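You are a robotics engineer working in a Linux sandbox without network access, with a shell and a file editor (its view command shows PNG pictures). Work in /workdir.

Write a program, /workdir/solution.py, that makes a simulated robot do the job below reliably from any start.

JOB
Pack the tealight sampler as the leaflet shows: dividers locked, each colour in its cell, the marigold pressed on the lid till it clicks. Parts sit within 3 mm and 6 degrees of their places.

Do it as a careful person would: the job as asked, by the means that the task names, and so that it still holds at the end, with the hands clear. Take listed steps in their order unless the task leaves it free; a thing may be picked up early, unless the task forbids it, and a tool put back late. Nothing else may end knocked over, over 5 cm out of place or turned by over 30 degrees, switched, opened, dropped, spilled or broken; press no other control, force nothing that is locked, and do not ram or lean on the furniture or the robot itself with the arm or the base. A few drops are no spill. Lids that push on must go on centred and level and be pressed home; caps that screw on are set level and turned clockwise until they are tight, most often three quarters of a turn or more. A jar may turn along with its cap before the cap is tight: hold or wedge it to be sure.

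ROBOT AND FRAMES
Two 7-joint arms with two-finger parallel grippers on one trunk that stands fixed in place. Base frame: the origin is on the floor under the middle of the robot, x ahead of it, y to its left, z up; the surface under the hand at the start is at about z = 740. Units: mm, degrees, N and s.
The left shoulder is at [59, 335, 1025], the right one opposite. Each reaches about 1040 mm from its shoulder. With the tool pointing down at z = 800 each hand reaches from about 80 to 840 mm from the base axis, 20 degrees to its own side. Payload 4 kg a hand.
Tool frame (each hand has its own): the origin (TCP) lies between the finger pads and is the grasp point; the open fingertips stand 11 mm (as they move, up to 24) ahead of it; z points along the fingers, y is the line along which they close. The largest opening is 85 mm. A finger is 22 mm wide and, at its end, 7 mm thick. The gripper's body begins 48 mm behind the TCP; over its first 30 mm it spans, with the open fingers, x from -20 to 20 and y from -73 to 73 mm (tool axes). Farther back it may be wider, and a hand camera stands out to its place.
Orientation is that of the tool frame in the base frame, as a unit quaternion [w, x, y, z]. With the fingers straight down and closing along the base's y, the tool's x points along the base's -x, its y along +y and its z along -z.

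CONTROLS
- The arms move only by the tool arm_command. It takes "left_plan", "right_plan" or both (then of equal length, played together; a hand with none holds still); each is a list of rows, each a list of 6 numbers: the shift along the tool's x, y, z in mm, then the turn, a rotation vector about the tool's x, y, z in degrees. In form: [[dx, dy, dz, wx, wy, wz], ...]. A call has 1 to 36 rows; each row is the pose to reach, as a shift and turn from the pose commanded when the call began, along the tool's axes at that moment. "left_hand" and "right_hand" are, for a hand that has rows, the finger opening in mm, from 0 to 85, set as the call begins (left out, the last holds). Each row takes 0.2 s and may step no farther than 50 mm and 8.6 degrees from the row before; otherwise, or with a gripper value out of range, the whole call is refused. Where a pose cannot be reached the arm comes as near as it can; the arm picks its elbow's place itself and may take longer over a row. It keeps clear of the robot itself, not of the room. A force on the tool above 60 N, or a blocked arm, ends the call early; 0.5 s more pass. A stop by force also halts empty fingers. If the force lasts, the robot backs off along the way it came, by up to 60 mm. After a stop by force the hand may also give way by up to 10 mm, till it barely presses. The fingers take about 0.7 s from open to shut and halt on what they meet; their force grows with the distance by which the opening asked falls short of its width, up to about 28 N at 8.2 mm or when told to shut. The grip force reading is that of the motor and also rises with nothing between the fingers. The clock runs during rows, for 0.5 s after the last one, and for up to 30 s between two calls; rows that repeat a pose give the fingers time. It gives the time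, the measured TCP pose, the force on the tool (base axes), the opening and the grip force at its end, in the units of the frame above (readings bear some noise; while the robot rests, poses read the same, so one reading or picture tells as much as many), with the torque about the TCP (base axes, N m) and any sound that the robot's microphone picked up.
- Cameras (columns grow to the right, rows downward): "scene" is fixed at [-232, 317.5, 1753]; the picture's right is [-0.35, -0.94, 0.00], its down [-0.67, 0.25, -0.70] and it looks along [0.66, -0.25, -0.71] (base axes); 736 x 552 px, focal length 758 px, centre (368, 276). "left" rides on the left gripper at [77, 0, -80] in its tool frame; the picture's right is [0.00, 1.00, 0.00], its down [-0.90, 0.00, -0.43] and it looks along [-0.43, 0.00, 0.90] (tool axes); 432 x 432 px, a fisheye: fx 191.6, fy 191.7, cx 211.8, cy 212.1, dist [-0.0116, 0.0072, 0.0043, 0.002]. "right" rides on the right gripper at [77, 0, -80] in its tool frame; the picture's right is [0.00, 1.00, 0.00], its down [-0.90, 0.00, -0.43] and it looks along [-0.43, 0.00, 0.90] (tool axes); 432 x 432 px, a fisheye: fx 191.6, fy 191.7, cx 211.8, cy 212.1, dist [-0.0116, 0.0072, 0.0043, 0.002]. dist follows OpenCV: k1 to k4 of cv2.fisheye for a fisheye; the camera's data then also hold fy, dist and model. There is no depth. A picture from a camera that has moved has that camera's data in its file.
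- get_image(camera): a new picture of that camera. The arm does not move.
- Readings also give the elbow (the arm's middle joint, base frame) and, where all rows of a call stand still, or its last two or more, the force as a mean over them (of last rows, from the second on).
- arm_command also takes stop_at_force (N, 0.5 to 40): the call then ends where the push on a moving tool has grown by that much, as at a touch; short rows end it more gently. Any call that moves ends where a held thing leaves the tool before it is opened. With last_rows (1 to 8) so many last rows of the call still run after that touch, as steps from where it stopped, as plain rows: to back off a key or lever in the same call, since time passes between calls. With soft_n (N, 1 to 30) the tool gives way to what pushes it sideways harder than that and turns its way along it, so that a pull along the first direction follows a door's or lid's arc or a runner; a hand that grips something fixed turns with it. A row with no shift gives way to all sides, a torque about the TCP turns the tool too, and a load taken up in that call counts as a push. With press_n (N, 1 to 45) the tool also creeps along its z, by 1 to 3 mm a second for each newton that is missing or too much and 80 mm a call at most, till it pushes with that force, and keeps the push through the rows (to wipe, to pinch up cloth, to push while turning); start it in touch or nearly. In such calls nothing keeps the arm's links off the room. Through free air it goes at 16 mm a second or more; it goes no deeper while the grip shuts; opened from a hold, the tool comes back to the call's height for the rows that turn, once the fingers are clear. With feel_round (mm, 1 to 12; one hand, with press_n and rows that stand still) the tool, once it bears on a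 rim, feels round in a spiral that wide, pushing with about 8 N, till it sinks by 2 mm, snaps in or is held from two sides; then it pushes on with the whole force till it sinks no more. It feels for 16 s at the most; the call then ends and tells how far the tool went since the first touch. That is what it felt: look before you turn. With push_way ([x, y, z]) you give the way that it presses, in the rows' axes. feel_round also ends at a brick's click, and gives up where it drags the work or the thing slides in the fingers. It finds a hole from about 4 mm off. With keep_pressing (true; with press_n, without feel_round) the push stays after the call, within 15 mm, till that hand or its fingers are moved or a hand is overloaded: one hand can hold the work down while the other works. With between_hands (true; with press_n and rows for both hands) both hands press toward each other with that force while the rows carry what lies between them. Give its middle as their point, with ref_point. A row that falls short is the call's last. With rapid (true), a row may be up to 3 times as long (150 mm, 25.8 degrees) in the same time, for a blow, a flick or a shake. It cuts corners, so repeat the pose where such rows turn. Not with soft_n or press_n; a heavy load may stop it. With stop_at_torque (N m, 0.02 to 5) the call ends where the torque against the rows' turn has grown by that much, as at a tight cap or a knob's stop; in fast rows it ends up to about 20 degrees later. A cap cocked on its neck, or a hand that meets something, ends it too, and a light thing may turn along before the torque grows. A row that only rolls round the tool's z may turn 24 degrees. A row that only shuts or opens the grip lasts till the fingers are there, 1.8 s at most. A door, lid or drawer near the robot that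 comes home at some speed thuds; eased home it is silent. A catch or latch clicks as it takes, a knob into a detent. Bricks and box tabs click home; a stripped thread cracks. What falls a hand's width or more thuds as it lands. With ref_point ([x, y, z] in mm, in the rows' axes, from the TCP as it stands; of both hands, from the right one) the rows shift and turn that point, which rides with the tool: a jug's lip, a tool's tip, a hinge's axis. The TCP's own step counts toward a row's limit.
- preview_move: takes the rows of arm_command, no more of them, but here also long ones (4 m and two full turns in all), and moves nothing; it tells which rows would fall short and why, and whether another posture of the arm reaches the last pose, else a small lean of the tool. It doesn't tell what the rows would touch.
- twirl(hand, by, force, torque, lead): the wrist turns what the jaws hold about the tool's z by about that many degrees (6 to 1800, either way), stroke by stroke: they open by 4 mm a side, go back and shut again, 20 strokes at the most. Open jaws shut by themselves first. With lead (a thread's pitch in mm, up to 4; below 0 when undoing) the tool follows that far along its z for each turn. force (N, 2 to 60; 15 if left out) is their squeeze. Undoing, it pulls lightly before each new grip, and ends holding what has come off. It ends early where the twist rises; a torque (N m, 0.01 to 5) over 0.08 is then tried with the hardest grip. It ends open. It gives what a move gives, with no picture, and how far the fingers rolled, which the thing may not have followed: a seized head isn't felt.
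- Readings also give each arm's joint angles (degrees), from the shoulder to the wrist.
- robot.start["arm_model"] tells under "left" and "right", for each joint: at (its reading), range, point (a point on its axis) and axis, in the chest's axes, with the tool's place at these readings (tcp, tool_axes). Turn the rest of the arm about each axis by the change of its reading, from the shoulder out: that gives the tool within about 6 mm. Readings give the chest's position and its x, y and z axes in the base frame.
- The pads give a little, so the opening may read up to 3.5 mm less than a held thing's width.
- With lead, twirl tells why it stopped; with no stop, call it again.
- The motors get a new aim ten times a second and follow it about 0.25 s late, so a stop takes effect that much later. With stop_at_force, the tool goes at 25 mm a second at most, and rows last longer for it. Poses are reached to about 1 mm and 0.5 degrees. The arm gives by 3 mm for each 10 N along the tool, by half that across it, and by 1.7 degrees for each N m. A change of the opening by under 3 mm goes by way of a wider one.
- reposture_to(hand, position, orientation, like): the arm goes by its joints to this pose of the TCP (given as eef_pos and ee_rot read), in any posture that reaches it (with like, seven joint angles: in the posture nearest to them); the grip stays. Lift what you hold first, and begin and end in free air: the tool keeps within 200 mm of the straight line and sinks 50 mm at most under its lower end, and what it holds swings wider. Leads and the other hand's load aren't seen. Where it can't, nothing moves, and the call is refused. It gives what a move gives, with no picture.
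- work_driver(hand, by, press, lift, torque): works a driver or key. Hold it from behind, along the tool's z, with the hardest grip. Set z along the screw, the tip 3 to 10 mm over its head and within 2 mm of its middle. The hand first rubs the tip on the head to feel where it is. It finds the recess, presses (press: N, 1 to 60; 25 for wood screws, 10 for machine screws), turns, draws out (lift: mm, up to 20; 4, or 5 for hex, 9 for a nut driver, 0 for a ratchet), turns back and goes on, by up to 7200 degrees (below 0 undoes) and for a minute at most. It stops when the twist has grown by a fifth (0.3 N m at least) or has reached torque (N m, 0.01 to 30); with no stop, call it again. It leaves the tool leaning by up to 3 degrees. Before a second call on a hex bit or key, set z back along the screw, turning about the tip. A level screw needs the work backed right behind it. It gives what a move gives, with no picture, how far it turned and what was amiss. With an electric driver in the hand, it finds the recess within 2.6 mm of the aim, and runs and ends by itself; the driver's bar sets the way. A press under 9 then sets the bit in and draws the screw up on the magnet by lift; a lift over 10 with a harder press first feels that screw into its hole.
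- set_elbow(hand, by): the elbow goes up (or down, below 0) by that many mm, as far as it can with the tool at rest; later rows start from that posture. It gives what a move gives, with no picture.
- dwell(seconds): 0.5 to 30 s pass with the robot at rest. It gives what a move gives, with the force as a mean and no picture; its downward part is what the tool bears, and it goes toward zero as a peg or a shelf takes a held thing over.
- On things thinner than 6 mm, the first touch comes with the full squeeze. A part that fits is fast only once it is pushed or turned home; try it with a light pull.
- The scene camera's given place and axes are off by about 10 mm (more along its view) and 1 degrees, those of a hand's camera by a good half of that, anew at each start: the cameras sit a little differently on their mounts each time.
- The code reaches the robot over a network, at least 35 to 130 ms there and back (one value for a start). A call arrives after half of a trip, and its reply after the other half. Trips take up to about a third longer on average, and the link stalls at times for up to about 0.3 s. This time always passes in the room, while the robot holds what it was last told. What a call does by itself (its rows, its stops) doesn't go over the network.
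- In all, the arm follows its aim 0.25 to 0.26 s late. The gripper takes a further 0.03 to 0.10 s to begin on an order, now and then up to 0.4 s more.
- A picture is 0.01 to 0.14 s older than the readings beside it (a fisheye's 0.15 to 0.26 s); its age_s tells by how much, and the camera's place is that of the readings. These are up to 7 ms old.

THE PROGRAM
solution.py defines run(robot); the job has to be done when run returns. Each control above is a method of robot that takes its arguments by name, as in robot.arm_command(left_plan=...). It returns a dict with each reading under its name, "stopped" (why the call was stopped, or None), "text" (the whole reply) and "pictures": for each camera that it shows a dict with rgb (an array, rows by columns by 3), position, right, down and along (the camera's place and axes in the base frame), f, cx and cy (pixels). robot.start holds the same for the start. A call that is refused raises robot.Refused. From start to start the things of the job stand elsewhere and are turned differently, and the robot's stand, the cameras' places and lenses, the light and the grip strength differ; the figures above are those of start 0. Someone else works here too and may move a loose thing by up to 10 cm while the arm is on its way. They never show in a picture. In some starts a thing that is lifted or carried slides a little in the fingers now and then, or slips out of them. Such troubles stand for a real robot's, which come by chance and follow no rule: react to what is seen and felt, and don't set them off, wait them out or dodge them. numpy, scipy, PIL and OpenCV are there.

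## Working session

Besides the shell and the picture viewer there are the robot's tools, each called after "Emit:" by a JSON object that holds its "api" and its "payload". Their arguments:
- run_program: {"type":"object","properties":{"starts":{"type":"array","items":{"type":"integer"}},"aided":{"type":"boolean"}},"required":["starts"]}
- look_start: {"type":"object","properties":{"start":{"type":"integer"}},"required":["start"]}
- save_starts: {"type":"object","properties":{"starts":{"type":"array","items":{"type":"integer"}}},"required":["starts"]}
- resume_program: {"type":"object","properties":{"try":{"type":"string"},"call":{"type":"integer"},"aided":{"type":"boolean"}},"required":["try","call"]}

Start 0 reads:
clock: 0.0
left_eef_pos: [503.4, 204.3, 1020.4]
left_ee_rot: [0.0, 0.0, 1.0, 0.0]
left_force: [-0.3, -0.9, 0.3]
left_ft_torque: [0.03, 0.02, 0.0]
left_finger_gap: 85.2
left_grip_force: 0.0
left_joint angles: [-9.9, 27.3, -40.3, 82.5, 17.8, 76.6, 148.6]
left_elbow: [247.1, 369.1, 1402.4]
right_eef_pos: [501.8, -209.4, 1047.7]
right_ee_rot: [0.001, 0.001, 1.0, 0.0]
right_force: [-0.8, 0.4, 0.3]
right_ft_torque: [0.04, -0.01, 0.0]
right_finger_gap: 85.2
right_grip_force: 0.2
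right_joint angles: [-19.6, 31.7, -59.7, 79.0, 27.2, 84.2, 141.1]
right_elbow: [260.2, -407.8, 1385.2]
chest position: [-0.1, -0.1, 1024.9]
chest axes: [[1.0, 0.0, 0.0], [0.0, 1.0, 0.0], [0.0, 0.0, 1.0]]
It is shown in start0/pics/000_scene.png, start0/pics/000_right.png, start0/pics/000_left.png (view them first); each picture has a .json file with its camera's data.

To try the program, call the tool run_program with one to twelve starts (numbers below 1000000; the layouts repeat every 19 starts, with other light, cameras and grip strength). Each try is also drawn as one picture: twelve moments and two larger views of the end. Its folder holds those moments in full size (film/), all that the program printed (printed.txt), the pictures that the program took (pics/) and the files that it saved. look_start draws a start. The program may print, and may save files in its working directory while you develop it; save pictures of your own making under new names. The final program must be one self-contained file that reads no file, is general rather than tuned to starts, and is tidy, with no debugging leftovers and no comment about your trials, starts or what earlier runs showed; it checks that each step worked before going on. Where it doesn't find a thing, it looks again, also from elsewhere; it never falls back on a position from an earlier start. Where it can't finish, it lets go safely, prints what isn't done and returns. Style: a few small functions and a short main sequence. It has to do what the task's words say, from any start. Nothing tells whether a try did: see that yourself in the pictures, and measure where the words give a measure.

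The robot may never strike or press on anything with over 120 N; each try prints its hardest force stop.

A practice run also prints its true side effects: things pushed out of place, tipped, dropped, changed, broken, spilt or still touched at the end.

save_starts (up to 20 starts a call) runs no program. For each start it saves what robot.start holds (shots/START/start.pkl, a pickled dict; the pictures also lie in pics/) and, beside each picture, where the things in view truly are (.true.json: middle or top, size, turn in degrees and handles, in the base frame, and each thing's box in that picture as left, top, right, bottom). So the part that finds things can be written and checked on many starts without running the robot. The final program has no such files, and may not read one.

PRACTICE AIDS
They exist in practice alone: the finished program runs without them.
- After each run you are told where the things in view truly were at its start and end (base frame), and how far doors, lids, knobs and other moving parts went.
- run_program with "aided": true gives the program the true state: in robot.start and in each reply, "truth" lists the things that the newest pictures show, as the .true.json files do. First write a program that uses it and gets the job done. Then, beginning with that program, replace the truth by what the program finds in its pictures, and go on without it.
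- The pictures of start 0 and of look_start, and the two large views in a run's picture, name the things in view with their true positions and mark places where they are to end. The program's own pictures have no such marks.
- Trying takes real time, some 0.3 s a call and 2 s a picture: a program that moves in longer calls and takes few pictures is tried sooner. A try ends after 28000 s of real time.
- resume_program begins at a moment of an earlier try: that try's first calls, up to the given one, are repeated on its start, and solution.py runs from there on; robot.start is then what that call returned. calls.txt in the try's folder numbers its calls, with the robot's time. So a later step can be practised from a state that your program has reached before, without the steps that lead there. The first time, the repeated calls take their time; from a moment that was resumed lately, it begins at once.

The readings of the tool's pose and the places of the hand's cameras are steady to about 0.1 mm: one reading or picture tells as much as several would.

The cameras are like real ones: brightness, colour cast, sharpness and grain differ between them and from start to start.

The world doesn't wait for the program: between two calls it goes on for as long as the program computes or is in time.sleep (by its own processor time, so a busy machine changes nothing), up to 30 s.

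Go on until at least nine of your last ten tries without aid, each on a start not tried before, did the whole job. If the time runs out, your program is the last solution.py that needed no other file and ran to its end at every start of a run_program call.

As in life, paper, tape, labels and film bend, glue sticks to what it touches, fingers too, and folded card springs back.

```bash
cd /workdir; ls -laR . | head -50; cat start0/pics/*.json
```

```text
.:
total 16
drwxr-xr-x  4 agent agent 4096 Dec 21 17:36 .
drwxr-xr-x 22 root  root  4096 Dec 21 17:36 ..
drwxr-xr-x  2 agent agent 4096 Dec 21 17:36 pics
drwxr-xr-x  3 agent agent 4096 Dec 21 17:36 start0

./pics:
total 8
drwxr-xr-x 2 agent agent 4096 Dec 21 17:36 .
drwxr-xr-x 4 agent agent 4096 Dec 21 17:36 ..

./start0:
total 12
drwxr-xr-x 3 agent agent 4096 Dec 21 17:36 .
drwxr-xr-x 4 agent agent 4096 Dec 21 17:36 ..
drwxr-xr-x 2 agent agent 4096 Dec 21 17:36 pics

./start0/pics:
total 1068
drwxr-xr-x 2 agent agent   4096 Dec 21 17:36 .
drwxr-xr-x 3 agent agent   4096 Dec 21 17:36 ..
-rw-r--r-- 1 agent agent    268 Jan  1  1970 000_left.json
-rw-r--r-- 1 agent agent 250406 Jan  1  1970 000_left.png
-rw-r--r-- 1 agent agent    268 Jan  1  1970 000_right.json
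-rw-r--r-- 1 agent agent 263870 Jan  1  1970 000_right.png
-rw-r--r-- 1 agent agent    195 Jan  1  1970 000_scene.json
-rw-r--r-- 1 agent agent 551540 Jan  1  1970 000_scene.png
{"position": [427.0, 203.9, 1100.6], "right": [0.0005, 1.0, 0.0011], "down": [0.9023, -0.0009, 0.4311], "along": [0.4311, 0.0008, -0.9023], "f": 191.6, "cx": 211.8, "cy": 212.1, "fy": 191.7, "dist": [-0.0116, 0.0072, 0.0043, 0.002], "model": "fisheye", "age_s": 0.251}{"position": [425.3, -208.3, 1127.3], "right": [0.001, 1.0, 0.0017], "down": [0.9017, -0.0016, 0.4324], "along": [0.4324, 0.0011, -0.9017], "f": 191.6, "cx": 211.8, "cy": 212.1, "fy": 191.7, "dist": [-0.0116, 0.0072, 0.0043, 0.002], "model": "fisheye", "age_s": 0.187}{"position": [-232.0, 317.5, 1753.0], "right": [-0.35, -0.9368, 0.0], "down": [-0.666, 0.2488, -0.7033], "along": [0.6588, -0.2461, -0.7109], "f": 758.3, "cx": 368.0, "cy": 276.0, "age_s": 0.086}
```

View /workdir/start0/pics/000_scene.png

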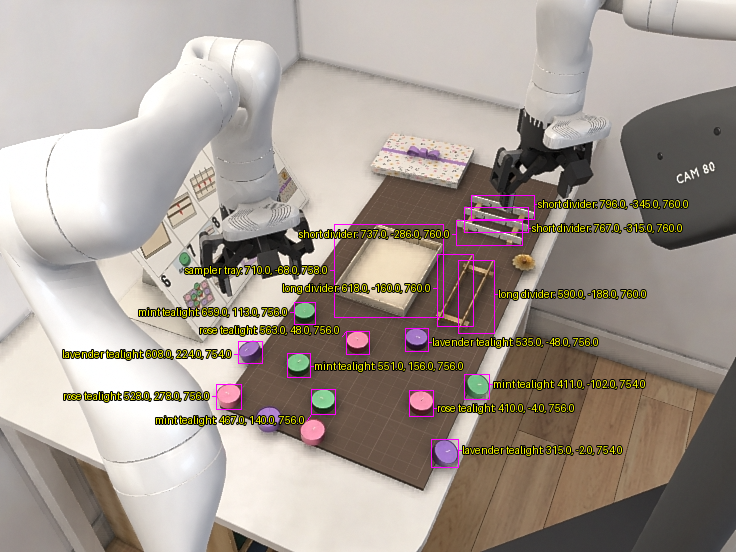

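View /workdir/start0/pics/000_right.png

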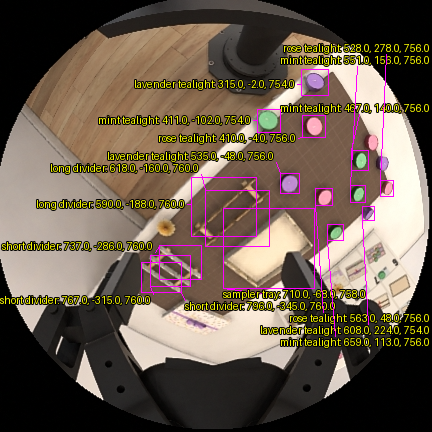

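View /workdir/start0/pics/000_left.png

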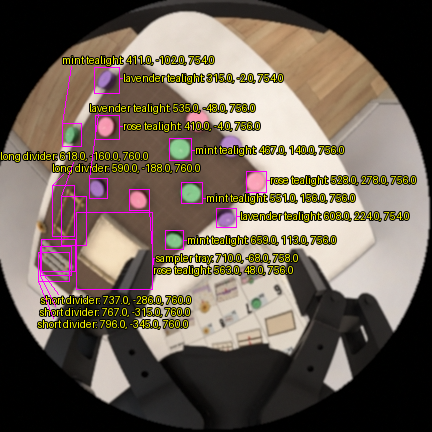

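Emit:
{"api": "save_starts", "payload": {"starts": [0,1,2,3,4,5,6,7,8,9,10,11,12,13,14,15,16,17,18]}}

```text
shots/0: start.pkl, pics/000_scene.true.json, pics/000_right.true.json, pics/000_left.true.json
shots/1: start.pkl, pics/000_scene.true.json, pics/000_right.true.json, pics/000_left.true.json
shots/2: start.pkl, pics/000_scene.true.json, pics/000_right.true.json, pics/000_left.true.json
shots/3: start.pkl, pics/000_scene.true.json, pics/000_right.true.json, pics/000_left.true.json
shots/4: start.pkl, pics/000_scene.true.json, pics/000_right.true.json, pics/000_left.true.json
shots/5: start.pkl, pics/000_scene.true.json, pics/000_right.true.json, pics/000_left.true.json
shots/6: start.pkl, pics/000_scene.true.json, pics/000_right.true.json, pics/000_left.true.json
shots/7: start.pkl, pics/000_scene.true.json, pics/000_right.true.json, pics/000_left.true.json
shots/8: start.pkl, pics/000_scene.true.json, pics/000_right.true.json, pics/000_left.true.json
shots/9: start.pkl, pics/000_scene.true.json, pics/000_right.true.json, pics/000_left.true.json
shots/10: start.pkl, pics/000_scene.true.json, pics/000_right.true.json, pics/000_left.true.json
shots/11: start.pkl, pics/000_scene.true.json, pics/000_right.true.json, pics/000_left.true.json
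shots/12: start.pkl, pics/000_scene.true.json, pics/000_right.true.json, pics/000_left.true.json
shots/13: start.pkl, pics/000_scene.true.json, pics/000_right.true.json, pics/000_left.true.json
shots/14: start.pkl, pics/000_scene.true.json, pics/000_right.true.json, pics/000_left.true.json
shots/15: start.pkl, pics/000_scene.true.json, pics/000_right.true.json, pics/000_left.true.json
shots/16: start.pkl, pics/000_scene.true.json, pics/000_right.true.json, pics/000_left.true.json
shots/17: start.pkl, pics/000_scene.true.json, pics/000_right.true.json, pics/000_left.true.json
shots/18: start.pkl, pics/000_scene.true.json, pics/000_right.true.json, pics/000_left.true.json
```

```bash
cd /workdir; ls shots shots/0 shots/0/pics; nproc; free -g; python3 -c "import cv2,scipy,numpy,sys;print(cv2.__version__,scipy.__version__,numpy.__version__,sys.version)"; pip list 2>/dev/null
```

```text
shots:
0
1
10
11
12
13
14
15
16
17
18
2
3
4
5
6
7
8
9

shots/0:
pics
start.pkl

shots/0/pics:
000_left.json
000_left.png
000_left.true.json
000_right.json
000_right.png
000_right.true.json
000_scene.json
000_scene.png
000_scene.true.json
2
               total        used        free      shared  buff/cache   available
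Mem:               3           0           3           0           0           3
Swap:              0           0           0
4.12.0 1.16.1 2.3.5 3.13.15 (main, Aug  5 2026, 12:25:43) [GCC 15.3.0]
```

```bash
cd /workdir; cat shots/0/pics/000_scene.true.json; python3 -c "
import pickle
s=pickle.load(open('shots/0/start.pkl','rb'))
for k,v in s.items():
    if k=='pictures':
        for c,p in v.items(): print(c,{a:(b if a!='rgb' else b.shape) for a,b in p.items()})
    else: print(k,':',v)
"
```

```text
{"time_s": 0.0, "things": [{"name": "sampler tray", "centre": [710.0, -68.0, 758.0], "size": [188.0, 137.0, 21.0], "yaw": -45.0, "tilt": 0, "foot_top_z": [748.0, 769.0], "box": [334, 224, 443, 317]}, {"name": "long divider", "centre": [590.0, -188.0, 760.0], "size": [183.0, 2.0, 16.0], "yaw": -45.0, "tilt": 0, "foot_top_z": [752.0, 768.0], "box": [458, 260, 494, 333]}, {"name": "long divider", "centre": [618.0, -160.0, 760.0], "size": [183.0, 2.0, 16.0], "yaw": -45.0, "tilt": 0, "foot_top_z": [752.0, 768.0], "box": [437, 254, 473, 326]}, {"name": "short divider", "centre": [737.0, -286.0, 760.0], "size": [132.0, 2.0, 16.0], "yaw": 45.0, "tilt": 0, "foot_top_z": [752.0, 768.0], "box": [456, 220, 522, 245]}, {"name": "short divider", "centre": [767.0, -315.0, 760.0], "size": [132.0, 2.0, 16.0], "yaw": 45.0, "tilt": 0, "foot_top_z": [752.0, 768.0], "box": [464, 207, 528, 232]}, {"name": "short divider", "centre": [796.0, -345.0, 760.0], "size": [132.0, 2.0, 16.0], "yaw": 45.0, "tilt": 0, "foot_top_z": [752.0, 768.0], "box": [471, 195, 534, 219]}, {"name": "rose tealight", "centre": [410.0, -4.0, 756.0], "size": [38.0, 38.0, 17.0], "yaw": -66.0, "tilt": 0, "foot_top_z": [748.0, 765.0], "box": [409, 390, 433, 416]}, {"name": "lavender tealight", "centre": [535.0, -48.0, 756.0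], "size": [38.0, 38.0, 17.0], "yaw": -146.0, "tilt": 0, "foot_top_z": [748.0, 765.0], "box": [405, 328, 428, 351]}, {"name": "mint tealight", "centre": [467.0, 140.0, 756.0], "size": [38.0, 38.0, 17.0], "yaw": 38.0, "tilt": 0, "foot_top_z": [748.0, 765.0], "box": [311, 389, 335, 414]}, {"name": "rose tealight", "centre": [563.0, 48.0, 756.0], "size": [38.0, 38.0, 17.0], "yaw": 8.0, "tilt": 0, "foot_top_z": [748.0, 765.0], "box": [346, 331, 369, 354]}, {"name": "lavender tealight", "centre": [315.0, -2.0, 754.0], "size": [38.0, 38.0, 17.0], "yaw": -95.0, "tilt": 21, "foot_top_z": [737.0, 771.0], "box": [431, 439, 458, 467]}, {"name": "mint tealight", "centre": [411.0, -102.0, 754.0], "size": [38.0, 38.0, 17.0], "yaw": -122.0, "tilt": 18, "foot_top_z": [738.0, 769.0], "box": [464, 374, 489, 399]}, {"name": "mint tealight", "centre": [551.0, 156.0, 756.0], "size": [38.0, 38.0, 17.0], "yaw": -67.0, "tilt": 0, "foot_top_z": [748.0, 765.0], "box": [287, 353, 310, 377]}, {"name": "lavender tealight", "centre": [608.0, 224.0, 754.0], "size": [38.0, 38.0, 17.0], "yaw": 94.0, "tilt": 19, "foot_top_z": [737.0, 771.0], "box": [238, 341, 262, 363]}, {"name": "rose tealight", "centre": [528.0, 278.0, 756.0], "size": [38.0, 38.0, 17.0], "yaw": 44.0, "tilt": 0, "foot_top_z": [748.0, 765.0], "box": [216, 384, 241, 409]}, {"name": "mint tealight", "centre": [659.0, 113.0, 756.0], "size": [38.0, 38.0, 17.0], "yaw": 149.0, "tilt": 0, "foot_top_z": [748.0, 765.0], "box": [294, 302, 315, 324]}]}stopped : None
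text : clock: 0.0
left_eef_pos: [503.4, 204.3, 1020.4]
left_ee_rot: [0.0, 0.0, 1.0, 0.0]
left_force: [-0.3, -0.9, 0.3]
left_ft_torque: [0.03, 0.02, 0.0]
left_finger_gap: 85.2
left_grip_force: 0.0
left_joint angles: [-9.9, 27.3, -40.3, 82.5, 17.8, 76.6, 148.6]
left_elbow: [247.1, 369.1, 1402.4]
right_eef_pos: [501.8, -209.4, 1047.7]
right_ee_rot: [0.001, 0.001, 1.0, 0.0]
right_force: [-0.8, 0.4, 0.3]
right_ft_torque: [0.04, -0.01, 0.0]
right_finger_gap: 85.2
right_grip_force: 0.2
right_joint angles: [-19.6, 31.7, -59.7, 79.0, 27.2, 84.2, 141.1]
right_elbow: [260.2, -407.8, 1385.2]
chest position: [-0.1, -0.1, 1024.9]
chest axes: [[1.0, 0.0, 0.0], [0.0, 1.0, 0.0], [0.0, 0.0, 1.0]]
clock : 0.0
left_eef_pos : [503.4, 204.3, 1020.4]
left_ee_rot : [0.0, 0.0, 1.0, 0.0]
left_force : [-0.3, -0.9, 0.3]
left_ft_torque : [0.03, 0.02, 0.0]
left_finger_gap : 85.2
left_grip_force : 0.0
left_joint angles : [-9.9, 27.3, -40.3, 82.5, 17.8, 76.6, 148.6]
left_elbow : [247.1, 369.1, 1402.4]
right_eef_pos : [501.8, -209.4, 1047.7]
right_ee_rot : [0.001, 0.001, 1.0, 0.0]
right_force : [-0.8, 0.4, 0.3]
right_ft_torque : [0.04, -0.01, 0.0]
right_finger_gap : 85.2
right_grip_force : 0.2
right_joint angles : [-19.6, 31.7, -59.7, 79.0, 27.2, 84.2, 141.1]
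right_elbow : [260.2, -407.8, 1385.2]
chest position : [-0.1, -0.1, 1024.9]
chest axes : [[1.0, 0.0, 0.0], [0.0, 1.0, 0.0], [0.0, 0.0, 1.0]]
scene {'position': array([-232. ,  317.5, 1753. ]), 'right': array([-0.35  , -0.9368,  0.    ]), 'down': array([-0.666 ,  0.2488, -0.7033]), 'along': array([ 0.6588, -0.2461, -0.7109]), 'f': 758.3, 'cx': 368.0, 'cy': 276.0, 'age_s': 0.086, 'rgb': (552, 736, 3)}
right {'position': array([ 425.3, -208.3, 1127.3]), 'right': array([0.001 , 1.    , 0.0017]), 'down': array([ 0.9017, -0.0016,  0.4324]), 'along': array([ 0.4324,  0.0011, -0.9017]), 'f': 191.6, 'cx': 211.8, 'cy': 212.1, 'fy': 191.7, 'dist': array([-0.0116,  0.0072,  0.0043,  0.002 ]), 'model': 'fisheye', 'age_s': 0.187, 'rgb': (432, 432, 3)}
left {'position': array([ 427. ,  203.9, 1100.6]), 'right': array([5.0e-04, 1.0e+00, 1.1e-03]), 'down': array([ 9.023e-01, -9.000e-04,  4.311e-01]), 'along': array([ 4.311e-01,  8.000e-04, -9.023e-01]), 'f': 191.6, 'cx': 211.8, 'cy': 212.1, 'fy': 191.7, 'dist': array([-0.0116,  0.0072,  0.0043,  0.002 ]), 'model': 'fisheye', 'age_s': 0.251, 'rgb': (432, 432, 3)}
arm_model : {'left': {'at': [-9.88, 27.3, -40.32, 82.51, 17.76, 76.64, 148.63], 'range': [[-175.0, 175.0], [-126.0, 126.0], [-175.0, 175.0], [2.0, 145.0], [-175.0, 175.0], [-117.0, 117.0], [-175.0, 175.0]], 'point': [[60.0, 330.0, -128.4], [59.1, 335.3, 0.0], [153.1, 358.1, 186.9], [245.3, 369.3, 375.8], [415.7, 258.3, 329.5], [503.6, 204.5, 305.1], [503.5, 204.3, 137.6]], 'axis': [[0.0, 0.0, -1.0], [-0.1715, 0.9852, 0.0], [0.4519, 0.0787, 0.8886], [0.4356, 0.8498, -0.2968], [0.8307, -0.5065, -0.231], [0.5206, 0.8538, 0.0], [0.0, 0.0, -1.0]], 'slides': [False, False, False, False, False, False, False], 'tcp': [503.5, 204.3, -4.4], 'tool_axes': [[-1.0, -0.0001, 0.0], [-0.0001, 1.0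, 0.0], [0.0, 0.0, -1.0]]}, 'right': {'at': [-19.56, 31.71, -59.67, 79.04, 27.16, 84.25, 141.11], 'range': [[-175.0, 175.0], [-126.0, 126.0], [-175.0, 175.0], [2.0, 145.0], [-175.0, 175.0], [-117.0, 117.0], [-175.0, 175.0]], 'point': [[60.0, -330.0, -128.4], [58.2, -335.1, 0.0], [160.3, -378.1, 179.0], [261.1, -410.5, 360.8], [419.4, -275.9, 343.1], [501.4, -209.7, 332.7], [501.6, -209.5, 165.2]], 'axis': [[0.0, 0.0, 1.0], [0.3348, 0.9423, 0.0], [-0.4953, 0.176, -0.8507], [-0.5229, 0.7216, 0.4537], [-0.7753, -0.6239, 0.0988], [-0.627, 0.779, -0.0007], [-0.0015, -0.0004, 1.0]], 'slides': [False, False, False, False, False, False, False], 'tcp': [501.8, -209.4, 23.2], 'tool_axes': [[-1.0, 0.001, -0.0015], [0.001, 1.0, 0.0004], [0.0015, 0.0004, -1.0]]}}
```

View /workdir/shots/0/pics/000_scene.png

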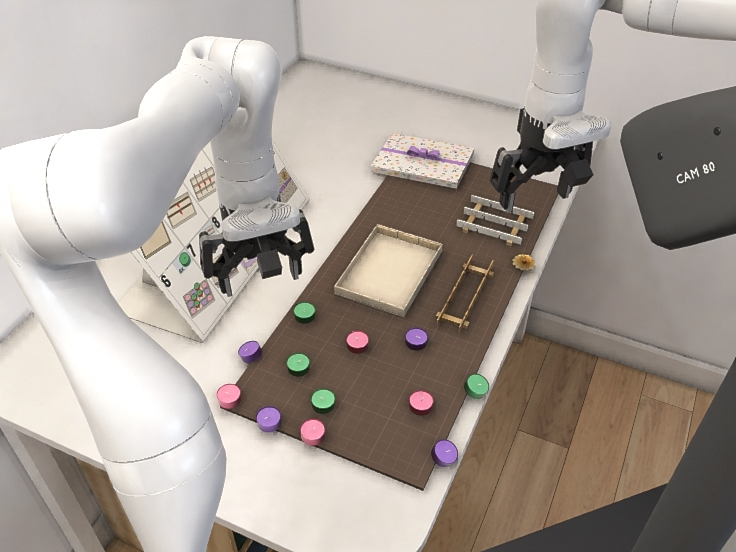

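```bash
cd /workdir; mkdir -p v; cat > mont.py <<'E'
import sys,cv2,numpy as np
def mont(files,out,cols,scale=1.0,crop=None):
    ims=[]
    for f in files:
        im=cv2.imread(f) if isinstance(f,str) else f
        if crop: im=im[crop[1]:crop[3],crop[0]:crop[2]]
        im=cv2.resize(im,None,fx=scale,fy=scale,interpolation=cv2.INTER_CUBIC if scale>1 else cv2.INTER_AREA)
        if isinstance(f,str): cv2.putText(im,f[-28:],(3,14),0,0.45,(0,255,255),1)
        ims.append(im)
    h=max(i.shape[0] for i in ims);w=max(i.shape[1] for i in ims)
    rows=(len(ims)+cols-1)//cols
    M=np.zeros((rows*h,cols*w,3),np.uint8)
    for k,i in enumerate(ims): M[k//cols*h:k//cols*h+i.shape[0],k%cols*w:k%cols*w+i.shape[1]]=i
    cv2.imwrite(out,M)
if __name__=='__main__':
    mont(sys.argv[4:],sys.argv[1],int(sys.argv[2]),float(sys.argv[3]))
E
python3 mont.py v/m1.png 3 0.85 shots/{1,2,3,4,5,6,7,8,9}/pics/000_scene.png
python3 mont.py v/m2.png 3 0.85 shots/{10,11,12,13,14,15,16,17,18}/pics/000_scene.png
python3 - <<'E'
import json
for s in range(19):
    T={}
    for c in ['scene','left','right']:
        for t in json.load(open(f'shots/{s}/pics/000_{c}.true.json'))['things']:
            T[(t['name'],tuple(t['centre']))]=t
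    print(s,len(T))
    for t in T.values():
        if 'tealight' not in t['name']: print('   ',t['name'],t['centre'],t['size'],t['yaw'],t['tilt'],t['foot_top_z'],{k:v for k,v in t.items() if k not in ('name','centre','size','yaw','tilt','foot_top_z','box')})
    print('    ',[(t['name'][0],int(t['centre'][0]),int(t['centre'][1]),t['tilt']) for t in T.values() if 'tealight' in t['name']])
E
```

```text
0 16
    sampler tray [710.0, -68.0, 758.0] [188.0, 137.0, 21.0] -45.0 0 [748.0, 769.0] {}
    long divider [590.0, -188.0, 760.0] [183.0, 2.0, 16.0] -45.0 0 [752.0, 768.0] {}
    long divider [618.0, -160.0, 760.0] [183.0, 2.0, 16.0] -45.0 0 [752.0, 768.0] {}
    short divider [737.0, -286.0, 760.0] [132.0, 2.0, 16.0] 45.0 0 [752.0, 768.0] {}
    short divider [767.0, -315.0, 760.0] [132.0, 2.0, 16.0] 45.0 0 [752.0, 768.0] {}
    short divider [796.0, -345.0, 760.0] [132.0, 2.0, 16.0] 45.0 0 [752.0, 768.0] {}
     [('r', 410, -4, 0), ('l', 535, -48, 0), ('m', 467, 140, 0), ('r', 563, 48, 0), ('l', 315, -2, 21), ('m', 411, -102, 18), ('m', 551, 156, 0), ('l', 608, 224, 19), ('r', 528, 278, 0), ('m', 659, 113, 0)]
1 16
    sampler tray [484.0, -515.0, 758.0] [188.0, 137.0, 21.0] 78.0 0 [748.0, 769.0] {}
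    long divider [284.0, -450.0, 760.0] [183.0, 2.0, 16.0] -90.0 0 [752.0, 768.0] {}
    long divider [324.0, -450.0, 760.0] [183.0, 2.0, 16.0] -90.0 0 [752.0, 768.0] {}
    short divider [319.0, -623.0, 760.0] [132.0, 2.0, 16.0] 0.0 0 [752.0, 768.0] {}
    short divider [319.0, -665.0, 760.0] [132.0, 2.0, 16.0] 0.0 0 [752.0, 768.0] {}
    short divider [319.0, -707.0, 760.0] [132.0, 2.0, 16.0] 0.0 0 [752.0, 768.0] {}
     [('r', 221, -421, 20), ('l', 518, -287, 0), ('m', 585, -182, 23), ('r', 223, -85, 23), ('l', 346, -77, 0), ('m', 585, -107, 23), ('m', 299, -162, 0), ('l', 465, -64, 0), ('r', 379, -306, 0), ('m', 244, -579, 0)]
2 16
    sampler tray [454.0, -450.0, 758.0] [188.0, 137.0, 21.0] -90.0 0 [748.0, 769.0] {}
    long divider [284.0, -450.0, 760.0] [183.0, 2.0, 16.0] -90.0 0 [752.0, 768.0] {}
    long divider [324.0, -450.0, 760.0] [183.0, 2.0, 16.0] -90.0 0 [752.0, 768.0] {}
    short divider [319.0, -623.0, 760.0] [132.0, 2.0, 16.0] 0.0 0 [752.0, 768.0] {}
    short divider [319.0, -665.0, 760.0] [132.0, 2.0, 16.0] 0.0 0 [752.0, 768.0] {}
    short divider [319.0, -707.0, 760.0] [132.0, 2.0, 16.0] 0.0 0 [752.0, 768.0] {}
     [('r', 577, -196, 0), ('l', 488, -261, 0), ('m', 441, -166, 0), ('r', 217, -344, 17), ('l', 518, -87, 0), ('m', 293, -94, 0), ('m', 225, -142, 27), ('l', 325, -296, 0), ('r', 326, -233, 0), ('m', 232, -416, 0)]
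3 16
    sampler tray [493.0, -414.0, 758.0] [188.0, 137.0, 21.0] 6.0 0 [748.0, 769.0] {}
    long divider [334.0, -450.0, 760.0] [183.0, 2.0, 16.0] -90.0 0 [752.0, 768.0] {}
    long divider [374.0, -450.0, 760.0] [183.0, 2.0, 16.0] -90.0 0 [752.0, 768.0] {}
    short divider [369.0, -623.0, 760.0] [132.0, 2.0, 16.0] 0.0 0 [752.0, 768.0] {}
    short divider [369.0, -665.0, 760.0] [132.0, 2.0, 16.0] 0.0 0 [752.0, 768.0] {}
    short divider [369.0, -707.0, 760.0] [132.0, 2.0, 16.0] 0.0 0 [752.0, 768.0] {}
     [('r', 274, -370, 25), ('l', 528, -160, 0), ('m', 527, -76, 0), ('r', 365, -287, 0), ('l', 646, -168, 14), ('m', 485, -286, 0), ('m', 586, -181, 0), ('l', 274, -210, 25), ('r', 606, -281, 0), ('m', 285, -146, 0)]
4 16
    sampler tray [550.0, -429.0, 758.0] [188.0, 137.0, 21.0] -94.0 0 [748.0, 769.0] {}
    long divider [384.0, -400.0, 760.0] [183.0, 2.0, 16.0] -90.0 0 [752.0, 768.0] {}
    long divider [424.0, -400.0, 760.0] [183.0, 2.0, 16.0] -90.0 0 [752.0, 768.0] {}
    short divider [419.0, -573.0, 760.0] [132.0, 2.0, 16.0] 0.0 0 [752.0, 768.0] {}
    short divider [419.0, -615.0, 760.0] [132.0, 2.0, 16.0] 0.0 0 [752.0, 768.0] {}
    short divider [419.0, -657.0, 760.0] [132.0, 2.0, 16.0] 0.0 0 [752.0, 768.0] {}
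     [('r', 603, -236, 0), ('l', 686, -108, 21), ('m', 447, -13, 0), ('r', 325, -133, 25), ('l', 506, -93, 0), ('m', 324, -202, 24), ('m', 621, -154, 0), ('l', 515, 1, 18), ('r', 349, -16, 0), ('m', 323, -347, 23)]
5 16
    sampler tray [460.0, -433.0, 758.0] [188.0, 137.0, 21.0] 13.0 0 [748.0, 769.0] {}
    long divider [284.0, -450.0, 760.0] [183.0, 2.0, 16.0] -90.0 0 [752.0, 768.0] {}
    long divider [324.0, -450.0, 760.0] [183.0, 2.0, 16.0] -90.0 0 [752.0, 768.0] {}
    short divider [319.0, -623.0, 760.0] [132.0, 2.0, 16.0] 0.0 0 [752.0, 768.0] {}
    short divider [319.0, -665.0, 760.0] [132.0, 2.0, 16.0] 0.0 0 [752.0, 768.0] {}
    short divider [319.0, -707.0, 760.0] [132.0, 2.0, 16.0] 0.0 0 [752.0, 768.0] {}
     [('r', 425, -218, 0), ('l', 354, -137, 0), ('m', 517, -308, 0), ('r', 460, -54, 23), ('l', 448, -277, 0), ('m', 530, -79, 0), ('m', 648, -107, 0), ('l', 217, -333, 17), ('r', 259, -88, 0), ('m', 287, -319, 0)]
6 16
    sampler tray [454.0, -400.0, 758.0] [188.0, 137.0, 21.0] -90.0 0 [748.0, 769.0] {}
    long divider [284.0, -400.0, 760.0] [183.0, 2.0, 16.0] -90.0 0 [752.0, 768.0] {}
    long divider [324.0, -400.0, 760.0] [183.0, 2.0, 16.0] -90.0 0 [752.0, 768.0] {}
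    short divider [319.0, -573.0, 760.0] [132.0, 2.0, 16.0] 0.0 0 [752.0, 768.0] {}
    short divider [319.0, -615.0, 760.0] [132.0, 2.0, 16.0] 0.0 0 [752.0, 768.0] {}
    short divider [319.0, -657.0, 760.0] [132.0, 2.0, 16.0] 0.0 0 [752.0, 768.0] {}
     [('r', 569, -36, 0), ('l', 375, -192, 0), ('m', 565, -147, 0), ('r', 506, -237, 0), ('l', 263, -263, 0), ('m', 393, -250, 0), ('m', 232, -41, 0), ('l', 557, -350, 0), ('r', 455, -16, 0), ('m', 318, -36, 0)]
7 16
    sampler tray [694.0, 35.0, 758.0] [188.0, 137.0, 21.0] 50.0 0 [748.0, 769.0] {}
    long divider [590.0, -117.0, 760.0] [183.0, 2.0, 16.0] -45.0 0 [752.0, 768.0] {}
    long divider [618.0, -89.0, 760.0] [183.0, 2.0, 16.0] -45.0 0 [752.0, 768.0] {}
    short divider [737.0, -215.0, 760.0] [132.0, 2.0, 16.0] 45.0 0 [752.0, 768.0] {}
    short divider [767.0, -245.0, 760.0] [132.0, 2.0, 16.0] 45.0 0 [752.0, 768.0] {}
    short divider [796.0, -274.0, 760.0] [132.0, 2.0, 16.0] 45.0 0 [752.0, 768.0] {}
     [('r', 481, -98, 20), ('l', 302, 134, 0), ('m', 582, 295, 0), ('r', 619, 233, 0), ('l', 530, 50, 0), ('m', 483, 87, 0), ('m', 533, 334, 0), ('l', 340, 57, 0), ('r', 423, 275, 24), ('m', 500, -32, 0)]
8 16
    sampler tray [713.0, 64.0, 758.0] [188.0, 137.0, 21.0] 13.0 0 [748.0, 769.0] {}
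    long divider [582.0, -45.0, 760.0] [183.0, 2.0, 16.0] -44.0 0 [752.0, 768.0] {}
    long divider [609.0, -16.0, 760.0] [183.0, 2.0, 16.0] -44.0 0 [752.0, 768.0] {}
    short divider [731.0, -140.0, 760.0] [132.0, 2.0, 16.0] 46.0 0 [752.0, 768.0] {}
    short divider [761.0, -169.0, 760.0] [132.0, 2.0, 16.0] 46.0 0 [752.0, 768.0] {}
    short divider [791.0, -198.0, 760.0] [132.0, 2.0, 16.0] 46.0 0 [752.0, 768.0] {}
     [('r', 378, 285, 0), ('l', 466, 75, 0), ('m', 586, 246, 0), ('r', 446, 371, 0), ('l', 512, 220, 0), ('m', 599, 333, 0), ('m', 655, 220, 0), ('l', 396, 105, 0), ('r', 460, 253, 0), ('m', 521, 112, 0)]
9 16
    sampler tray [710.0, -68.0, 758.0] [188.0, 137.0, 21.0] -45.0 0 [748.0, 769.0] {}
    long divider [590.0, -188.0, 760.0] [183.0, 2.0, 16.0] -45.0 0 [752.0, 768.0] {}
    long divider [618.0, -160.0, 760.0] [183.0, 2.0, 16.0] -45.0 0 [752.0, 768.0] {}
    short divider [737.0, -286.0, 760.0] [132.0, 2.0, 16.0] 45.0 0 [752.0, 768.0] {}
    short divider [767.0, -315.0, 760.0] [132.0, 2.0, 16.0] 45.0 0 [752.0, 768.0] {}
    short divider [796.0, -345.0, 760.0] [132.0, 2.0, 16.0] 45.0 0 [752.0, 768.0] {}
     [('r', 462, 102, 0), ('l', 562, 202, 0), ('m', 477, 210, 0), ('r', 308, 51, 0), ('l', 455, -91, 0), ('m', 626, 143, 0), ('m', 383, 5, 0), ('l', 622, 59, 0), ('r', 735, 56, 0), ('m', 408, 187, 27)]
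10 16
    sampler tray [504.0, 0.0, 758.0] [188.0, 137.0, 21.0] -90.0 0 [748.0, 769.0] {}
    long divider [334.0, 0.0, 760.0] [183.0, 2.0, 16.0] -90.0 0 [752.0, 768.0] {}
    long divider [374.0, 0.0, 760.0] [183.0, 2.0, 16.0] -90.0 0 [752.0, 768.0] {}
    short divider [369.0, -173.0, 760.0] [132.0, 2.0, 16.0] 0.0 0 [752.0, 768.0] {}
    short divider [369.0, -215.0, 760.0] [132.0, 2.0, 16.0] 0.0 0 [752.0, 768.0] {}
    short divider [369.0, -257.0, 760.0] [132.0, 2.0, 16.0] 0.0 0 [752.0, 768.0] {}
     [('r', 644, 275, 15), ('l', 466, 156, 0), ('m', 400, 208, 0), ('r', 363, 370, 0), ('l', 479, 288, 0), ('m', 283, -9, 0), ('m', 547, 150, 0), ('l', 427, 394, 27), ('r', 537, 375, 0), ('m', 274, -85, 24)]
11 16
    sampler tray [733.0, -53.0, 758.0] [188.0, 137.0, 21.0] -27.0 0 [748.0, 769.0] {}
    long divider [590.0, -188.0, 760.0] [183.0, 2.0, 16.0] -45.0 0 [752.0, 768.0] {}
    long divider [618.0, -160.0, 760.0] [183.0, 2.0, 16.0] -45.0 0 [752.0, 768.0] {}
    short divider [737.0, -286.0, 760.0] [132.0, 2.0, 16.0] 45.0 0 [752.0, 768.0] {}
    short divider [767.0, -315.0, 760.0] [132.0, 2.0, 16.0] 45.0 0 [752.0, 768.0] {}
    short divider [796.0, -345.0, 760.0] [132.0, 2.0, 16.0] 45.0 0 [752.0, 768.0] {}
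     [('r', 475, 16, 0), ('l', 398, 183, 20), ('m', 559, 153, 0), ('r', 668, 128, 0), ('l', 605, 64, 0), ('m', 549, -238, 19), ('m', 393, 65, 0), ('l', 601, -288, 21), ('r', 626, 213, 15), ('m', 421, -91, 0)]
12 16
    sampler tray [514.0, -357.0, 758.0] [188.0, 137.0, 21.0] 3.0 0 [748.0, 769.0] {}
    long divider [334.0, -400.0, 760.0] [183.0, 2.0, 16.0] -90.0 0 [752.0, 768.0] {}
    long divider [374.0, -400.0, 760.0] [183.0, 2.0, 16.0] -90.0 0 [752.0, 768.0] {}
    short divider [369.0, -573.0, 760.0] [132.0, 2.0, 16.0] 0.0 0 [752.0, 768.0] {}
    short divider [369.0, -615.0, 760.0] [132.0, 2.0, 16.0] 0.0 0 [752.0, 768.0] {}
    short divider [369.0, -657.0, 760.0] [132.0, 2.0, 16.0] 0.0 0 [752.0, 768.0] {}
     [('r', 637, -142, 20), ('l', 399, -1, 19), ('m', 536, -200, 0), ('r', 482, -33, 0), ('l', 431, -245, 0), ('m', 601, -501, 0), ('m', 369, -70, 0), ('l', 285, -377, 0), ('r', 284, -209, 0), ('m', 344, -172, 0)]
13 16
    sampler tray [479.0, -499.0, 758.0] [188.0, 137.0, 21.0] 4.0 0 [748.0, 769.0] {}
    long divider [280.0, -450.0, 760.0] [183.0, 2.0, 16.0] -90.0 0 [752.0, 768.0] {}
    long divider [320.0, -450.0, 760.0] [183.0, 2.0, 16.0] -90.0 0 [752.0, 768.0] {}
    short divider [314.0, -623.0, 760.0] [132.0, 2.0, 16.0] 0.0 0 [752.0, 768.0] {}
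    short divider [314.0, -665.0, 760.0] [132.0, 2.0, 16.0] 0.0 0 [752.0, 768.0] {}
    short divider [313.0, -707.0, 760.0] [132.0, 2.0, 16.0] 0.0 0 [752.0, 768.0] {}
     [('r', 379, -100, 0), ('l', 513, -379, 0), ('m', 446, -63, 0), ('r', 428, -168, 0), ('l', 506, -219, 0), ('m', 223, -148, 25), ('m', 529, -71, 0), ('l', 380, -339, 0), ('r', 271, -84, 0), ('m', 304, -578, 0)]
14 16
    sampler tray [466.0, -478.0, 758.0] [188.0, 137.0, 21.0] 66.0 0 [748.0, 769.0] {}
    long divider [284.0, -450.0, 760.0] [183.0, 2.0, 16.0] -90.0 0 [752.0, 768.0] {}
    long divider [324.0, -450.0, 760.0] [183.0, 2.0, 16.0] -90.0 0 [752.0, 768.0] {}
    short divider [319.0, -623.0, 760.0] [132.0, 2.0, 16.0] 0.0 0 [752.0, 768.0] {}
    short divider [319.0, -665.0, 760.0] [132.0, 2.0, 16.0] 0.0 0 [752.0, 768.0] {}
    short divider [319.0, -707.0, 760.0] [132.0, 2.0, 16.0] 0.0 0 [752.0, 768.0] {}
     [('r', 530, -220, 0), ('l', 591, -120, 17), ('m', 590, -192, 18), ('r', 529, -165, 0), ('l', 354, -191, 0), ('m', 430, -238, 0), ('m', 287, -83, 0), ('l', 224, -533, 24), ('r', 230, -294, 0), ('m', 462, -94, 0)]
15 16
    sampler tray [509.0, -433.0, 758.0] [188.0, 137.0, 21.0] 6.0 0 [748.0, 769.0] {}
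    long divider [334.0, -450.0, 760.0] [183.0, 2.0, 16.0] -90.0 0 [752.0, 768.0] {}
    long divider [374.0, -450.0, 760.0] [183.0, 2.0, 16.0] -90.0 0 [752.0, 768.0] {}
    short divider [369.0, -623.0, 760.0] [132.0, 2.0, 16.0] 0.0 0 [752.0, 768.0] {}
    short divider [369.0, -665.0, 760.0] [132.0, 2.0, 16.0] 0.0 0 [752.0, 768.0] {}
    short divider [369.0, -707.0, 760.0] [132.0, 2.0, 16.0] 0.0 0 [752.0, 768.0] {}
     [('r', 638, -174, 20), ('l', 322, -53, 22), ('m', 551, -143, 0), ('r', 477, -54, 23), ('l', 409, -150, 0), ('m', 570, -69, 0), ('m', 343, -220, 0), ('l', 388, -89, 0), ('r', 272, -144, 21), ('m', 295, -283, 0)]
16 16
    sampler tray [733.0, -42.0, 758.0] [188.0, 137.0, 21.0] 138.0 0 [748.0, 769.0] {}
    long divider [590.0, -188.0, 760.0] [183.0, 2.0, 16.0] -45.0 0 [752.0, 768.0] {}
    long divider [618.0, -160.0, 760.0] [183.0, 2.0, 16.0] -45.0 0 [752.0, 768.0] {}
    short divider [737.0, -286.0, 760.0] [132.0, 2.0, 16.0] 45.0 0 [752.0, 768.0] {}
    short divider [767.0, -315.0, 760.0] [132.0, 2.0, 16.0] 45.0 0 [752.0, 768.0] {}
    short divider [796.0, -345.0, 760.0] [132.0, 2.0, 16.0] 45.0 0 [752.0, 768.0] {}
     [('r', 414, 175, 0), ('l', 600, -69, 0), ('m', 570, 295, 0), ('r', 653, 105, 0), ('l', 465, 235, 0), ('m', 485, 154, 0), ('m', 523, -216, 17), ('l', 613, 47, 0), ('r', 532, 92, 0), ('m', 584, 124, 0)]
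17 16
    sampler tray [743.0, -71.0, 758.0] [188.0, 137.0, 21.0] 125.0 0 [748.0, 769.0] {}
    long divider [590.0, -188.0, 760.0] [183.0, 2.0, 16.0] -45.0 0 [752.0, 768.0] {}
    long divider [618.0, -160.0, 760.0] [183.0, 2.0, 16.0] -45.0 0 [752.0, 768.0] {}
    short divider [737.0, -286.0, 760.0] [132.0, 2.0, 16.0] 45.0 0 [752.0, 768.0] {}
    short divider [767.0, -315.0, 760.0] [132.0, 2.0, 16.0] 45.0 0 [752.0, 768.0] {}
    short divider [796.0, -345.0, 760.0] [132.0, 2.0, 16.0] 45.0 0 [752.0, 768.0] {}
     [('r', 582, 77, 0), ('l', 506, 135, 0), ('m', 484, 255, 0), ('r', 314, 33, 0), ('l', 662, 120, 0), ('m', 544, -26, 0), ('m', 425, -108, 25), ('l', 512, -197, 22), ('r', 457, -17, 0), ('m', 404, 165, 0)]
18 16
    sampler tray [490.0, -477.0, 758.0] [188.0, 137.0, 21.0] 97.0 0 [748.0, 769.0] {}
    long divider [334.0, -450.0, 760.0] [183.0, 2.0, 16.0] -90.0 0 [752.0, 768.0] {}
    long divider [374.0, -450.0, 760.0] [183.0, 2.0, 16.0] -90.0 0 [752.0, 768.0] {}
    short divider [369.0, -623.0, 760.0] [132.0, 2.0, 16.0] 0.0 0 [752.0, 768.0] {}
    short divider [369.0, -665.0, 760.0] [132.0, 2.0, 16.0] 0.0 0 [752.0, 768.0] {}
    short divider [369.0, -707.0, 760.0] [132.0, 2.0, 16.0] 0.0 0 [752.0, 768.0] {}
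     [('r', 583, -253, 0), ('l', 626, -85, 0), ('m', 580, -152, 0), ('r', 480, -312, 0), ('l', 644, -157, 15), ('m', 271, -284, 20), ('m', 494, -241, 0), ('l', 275, -155, 27), ('r', 346, -172, 0), ('m', 513, -182, 0)]
```

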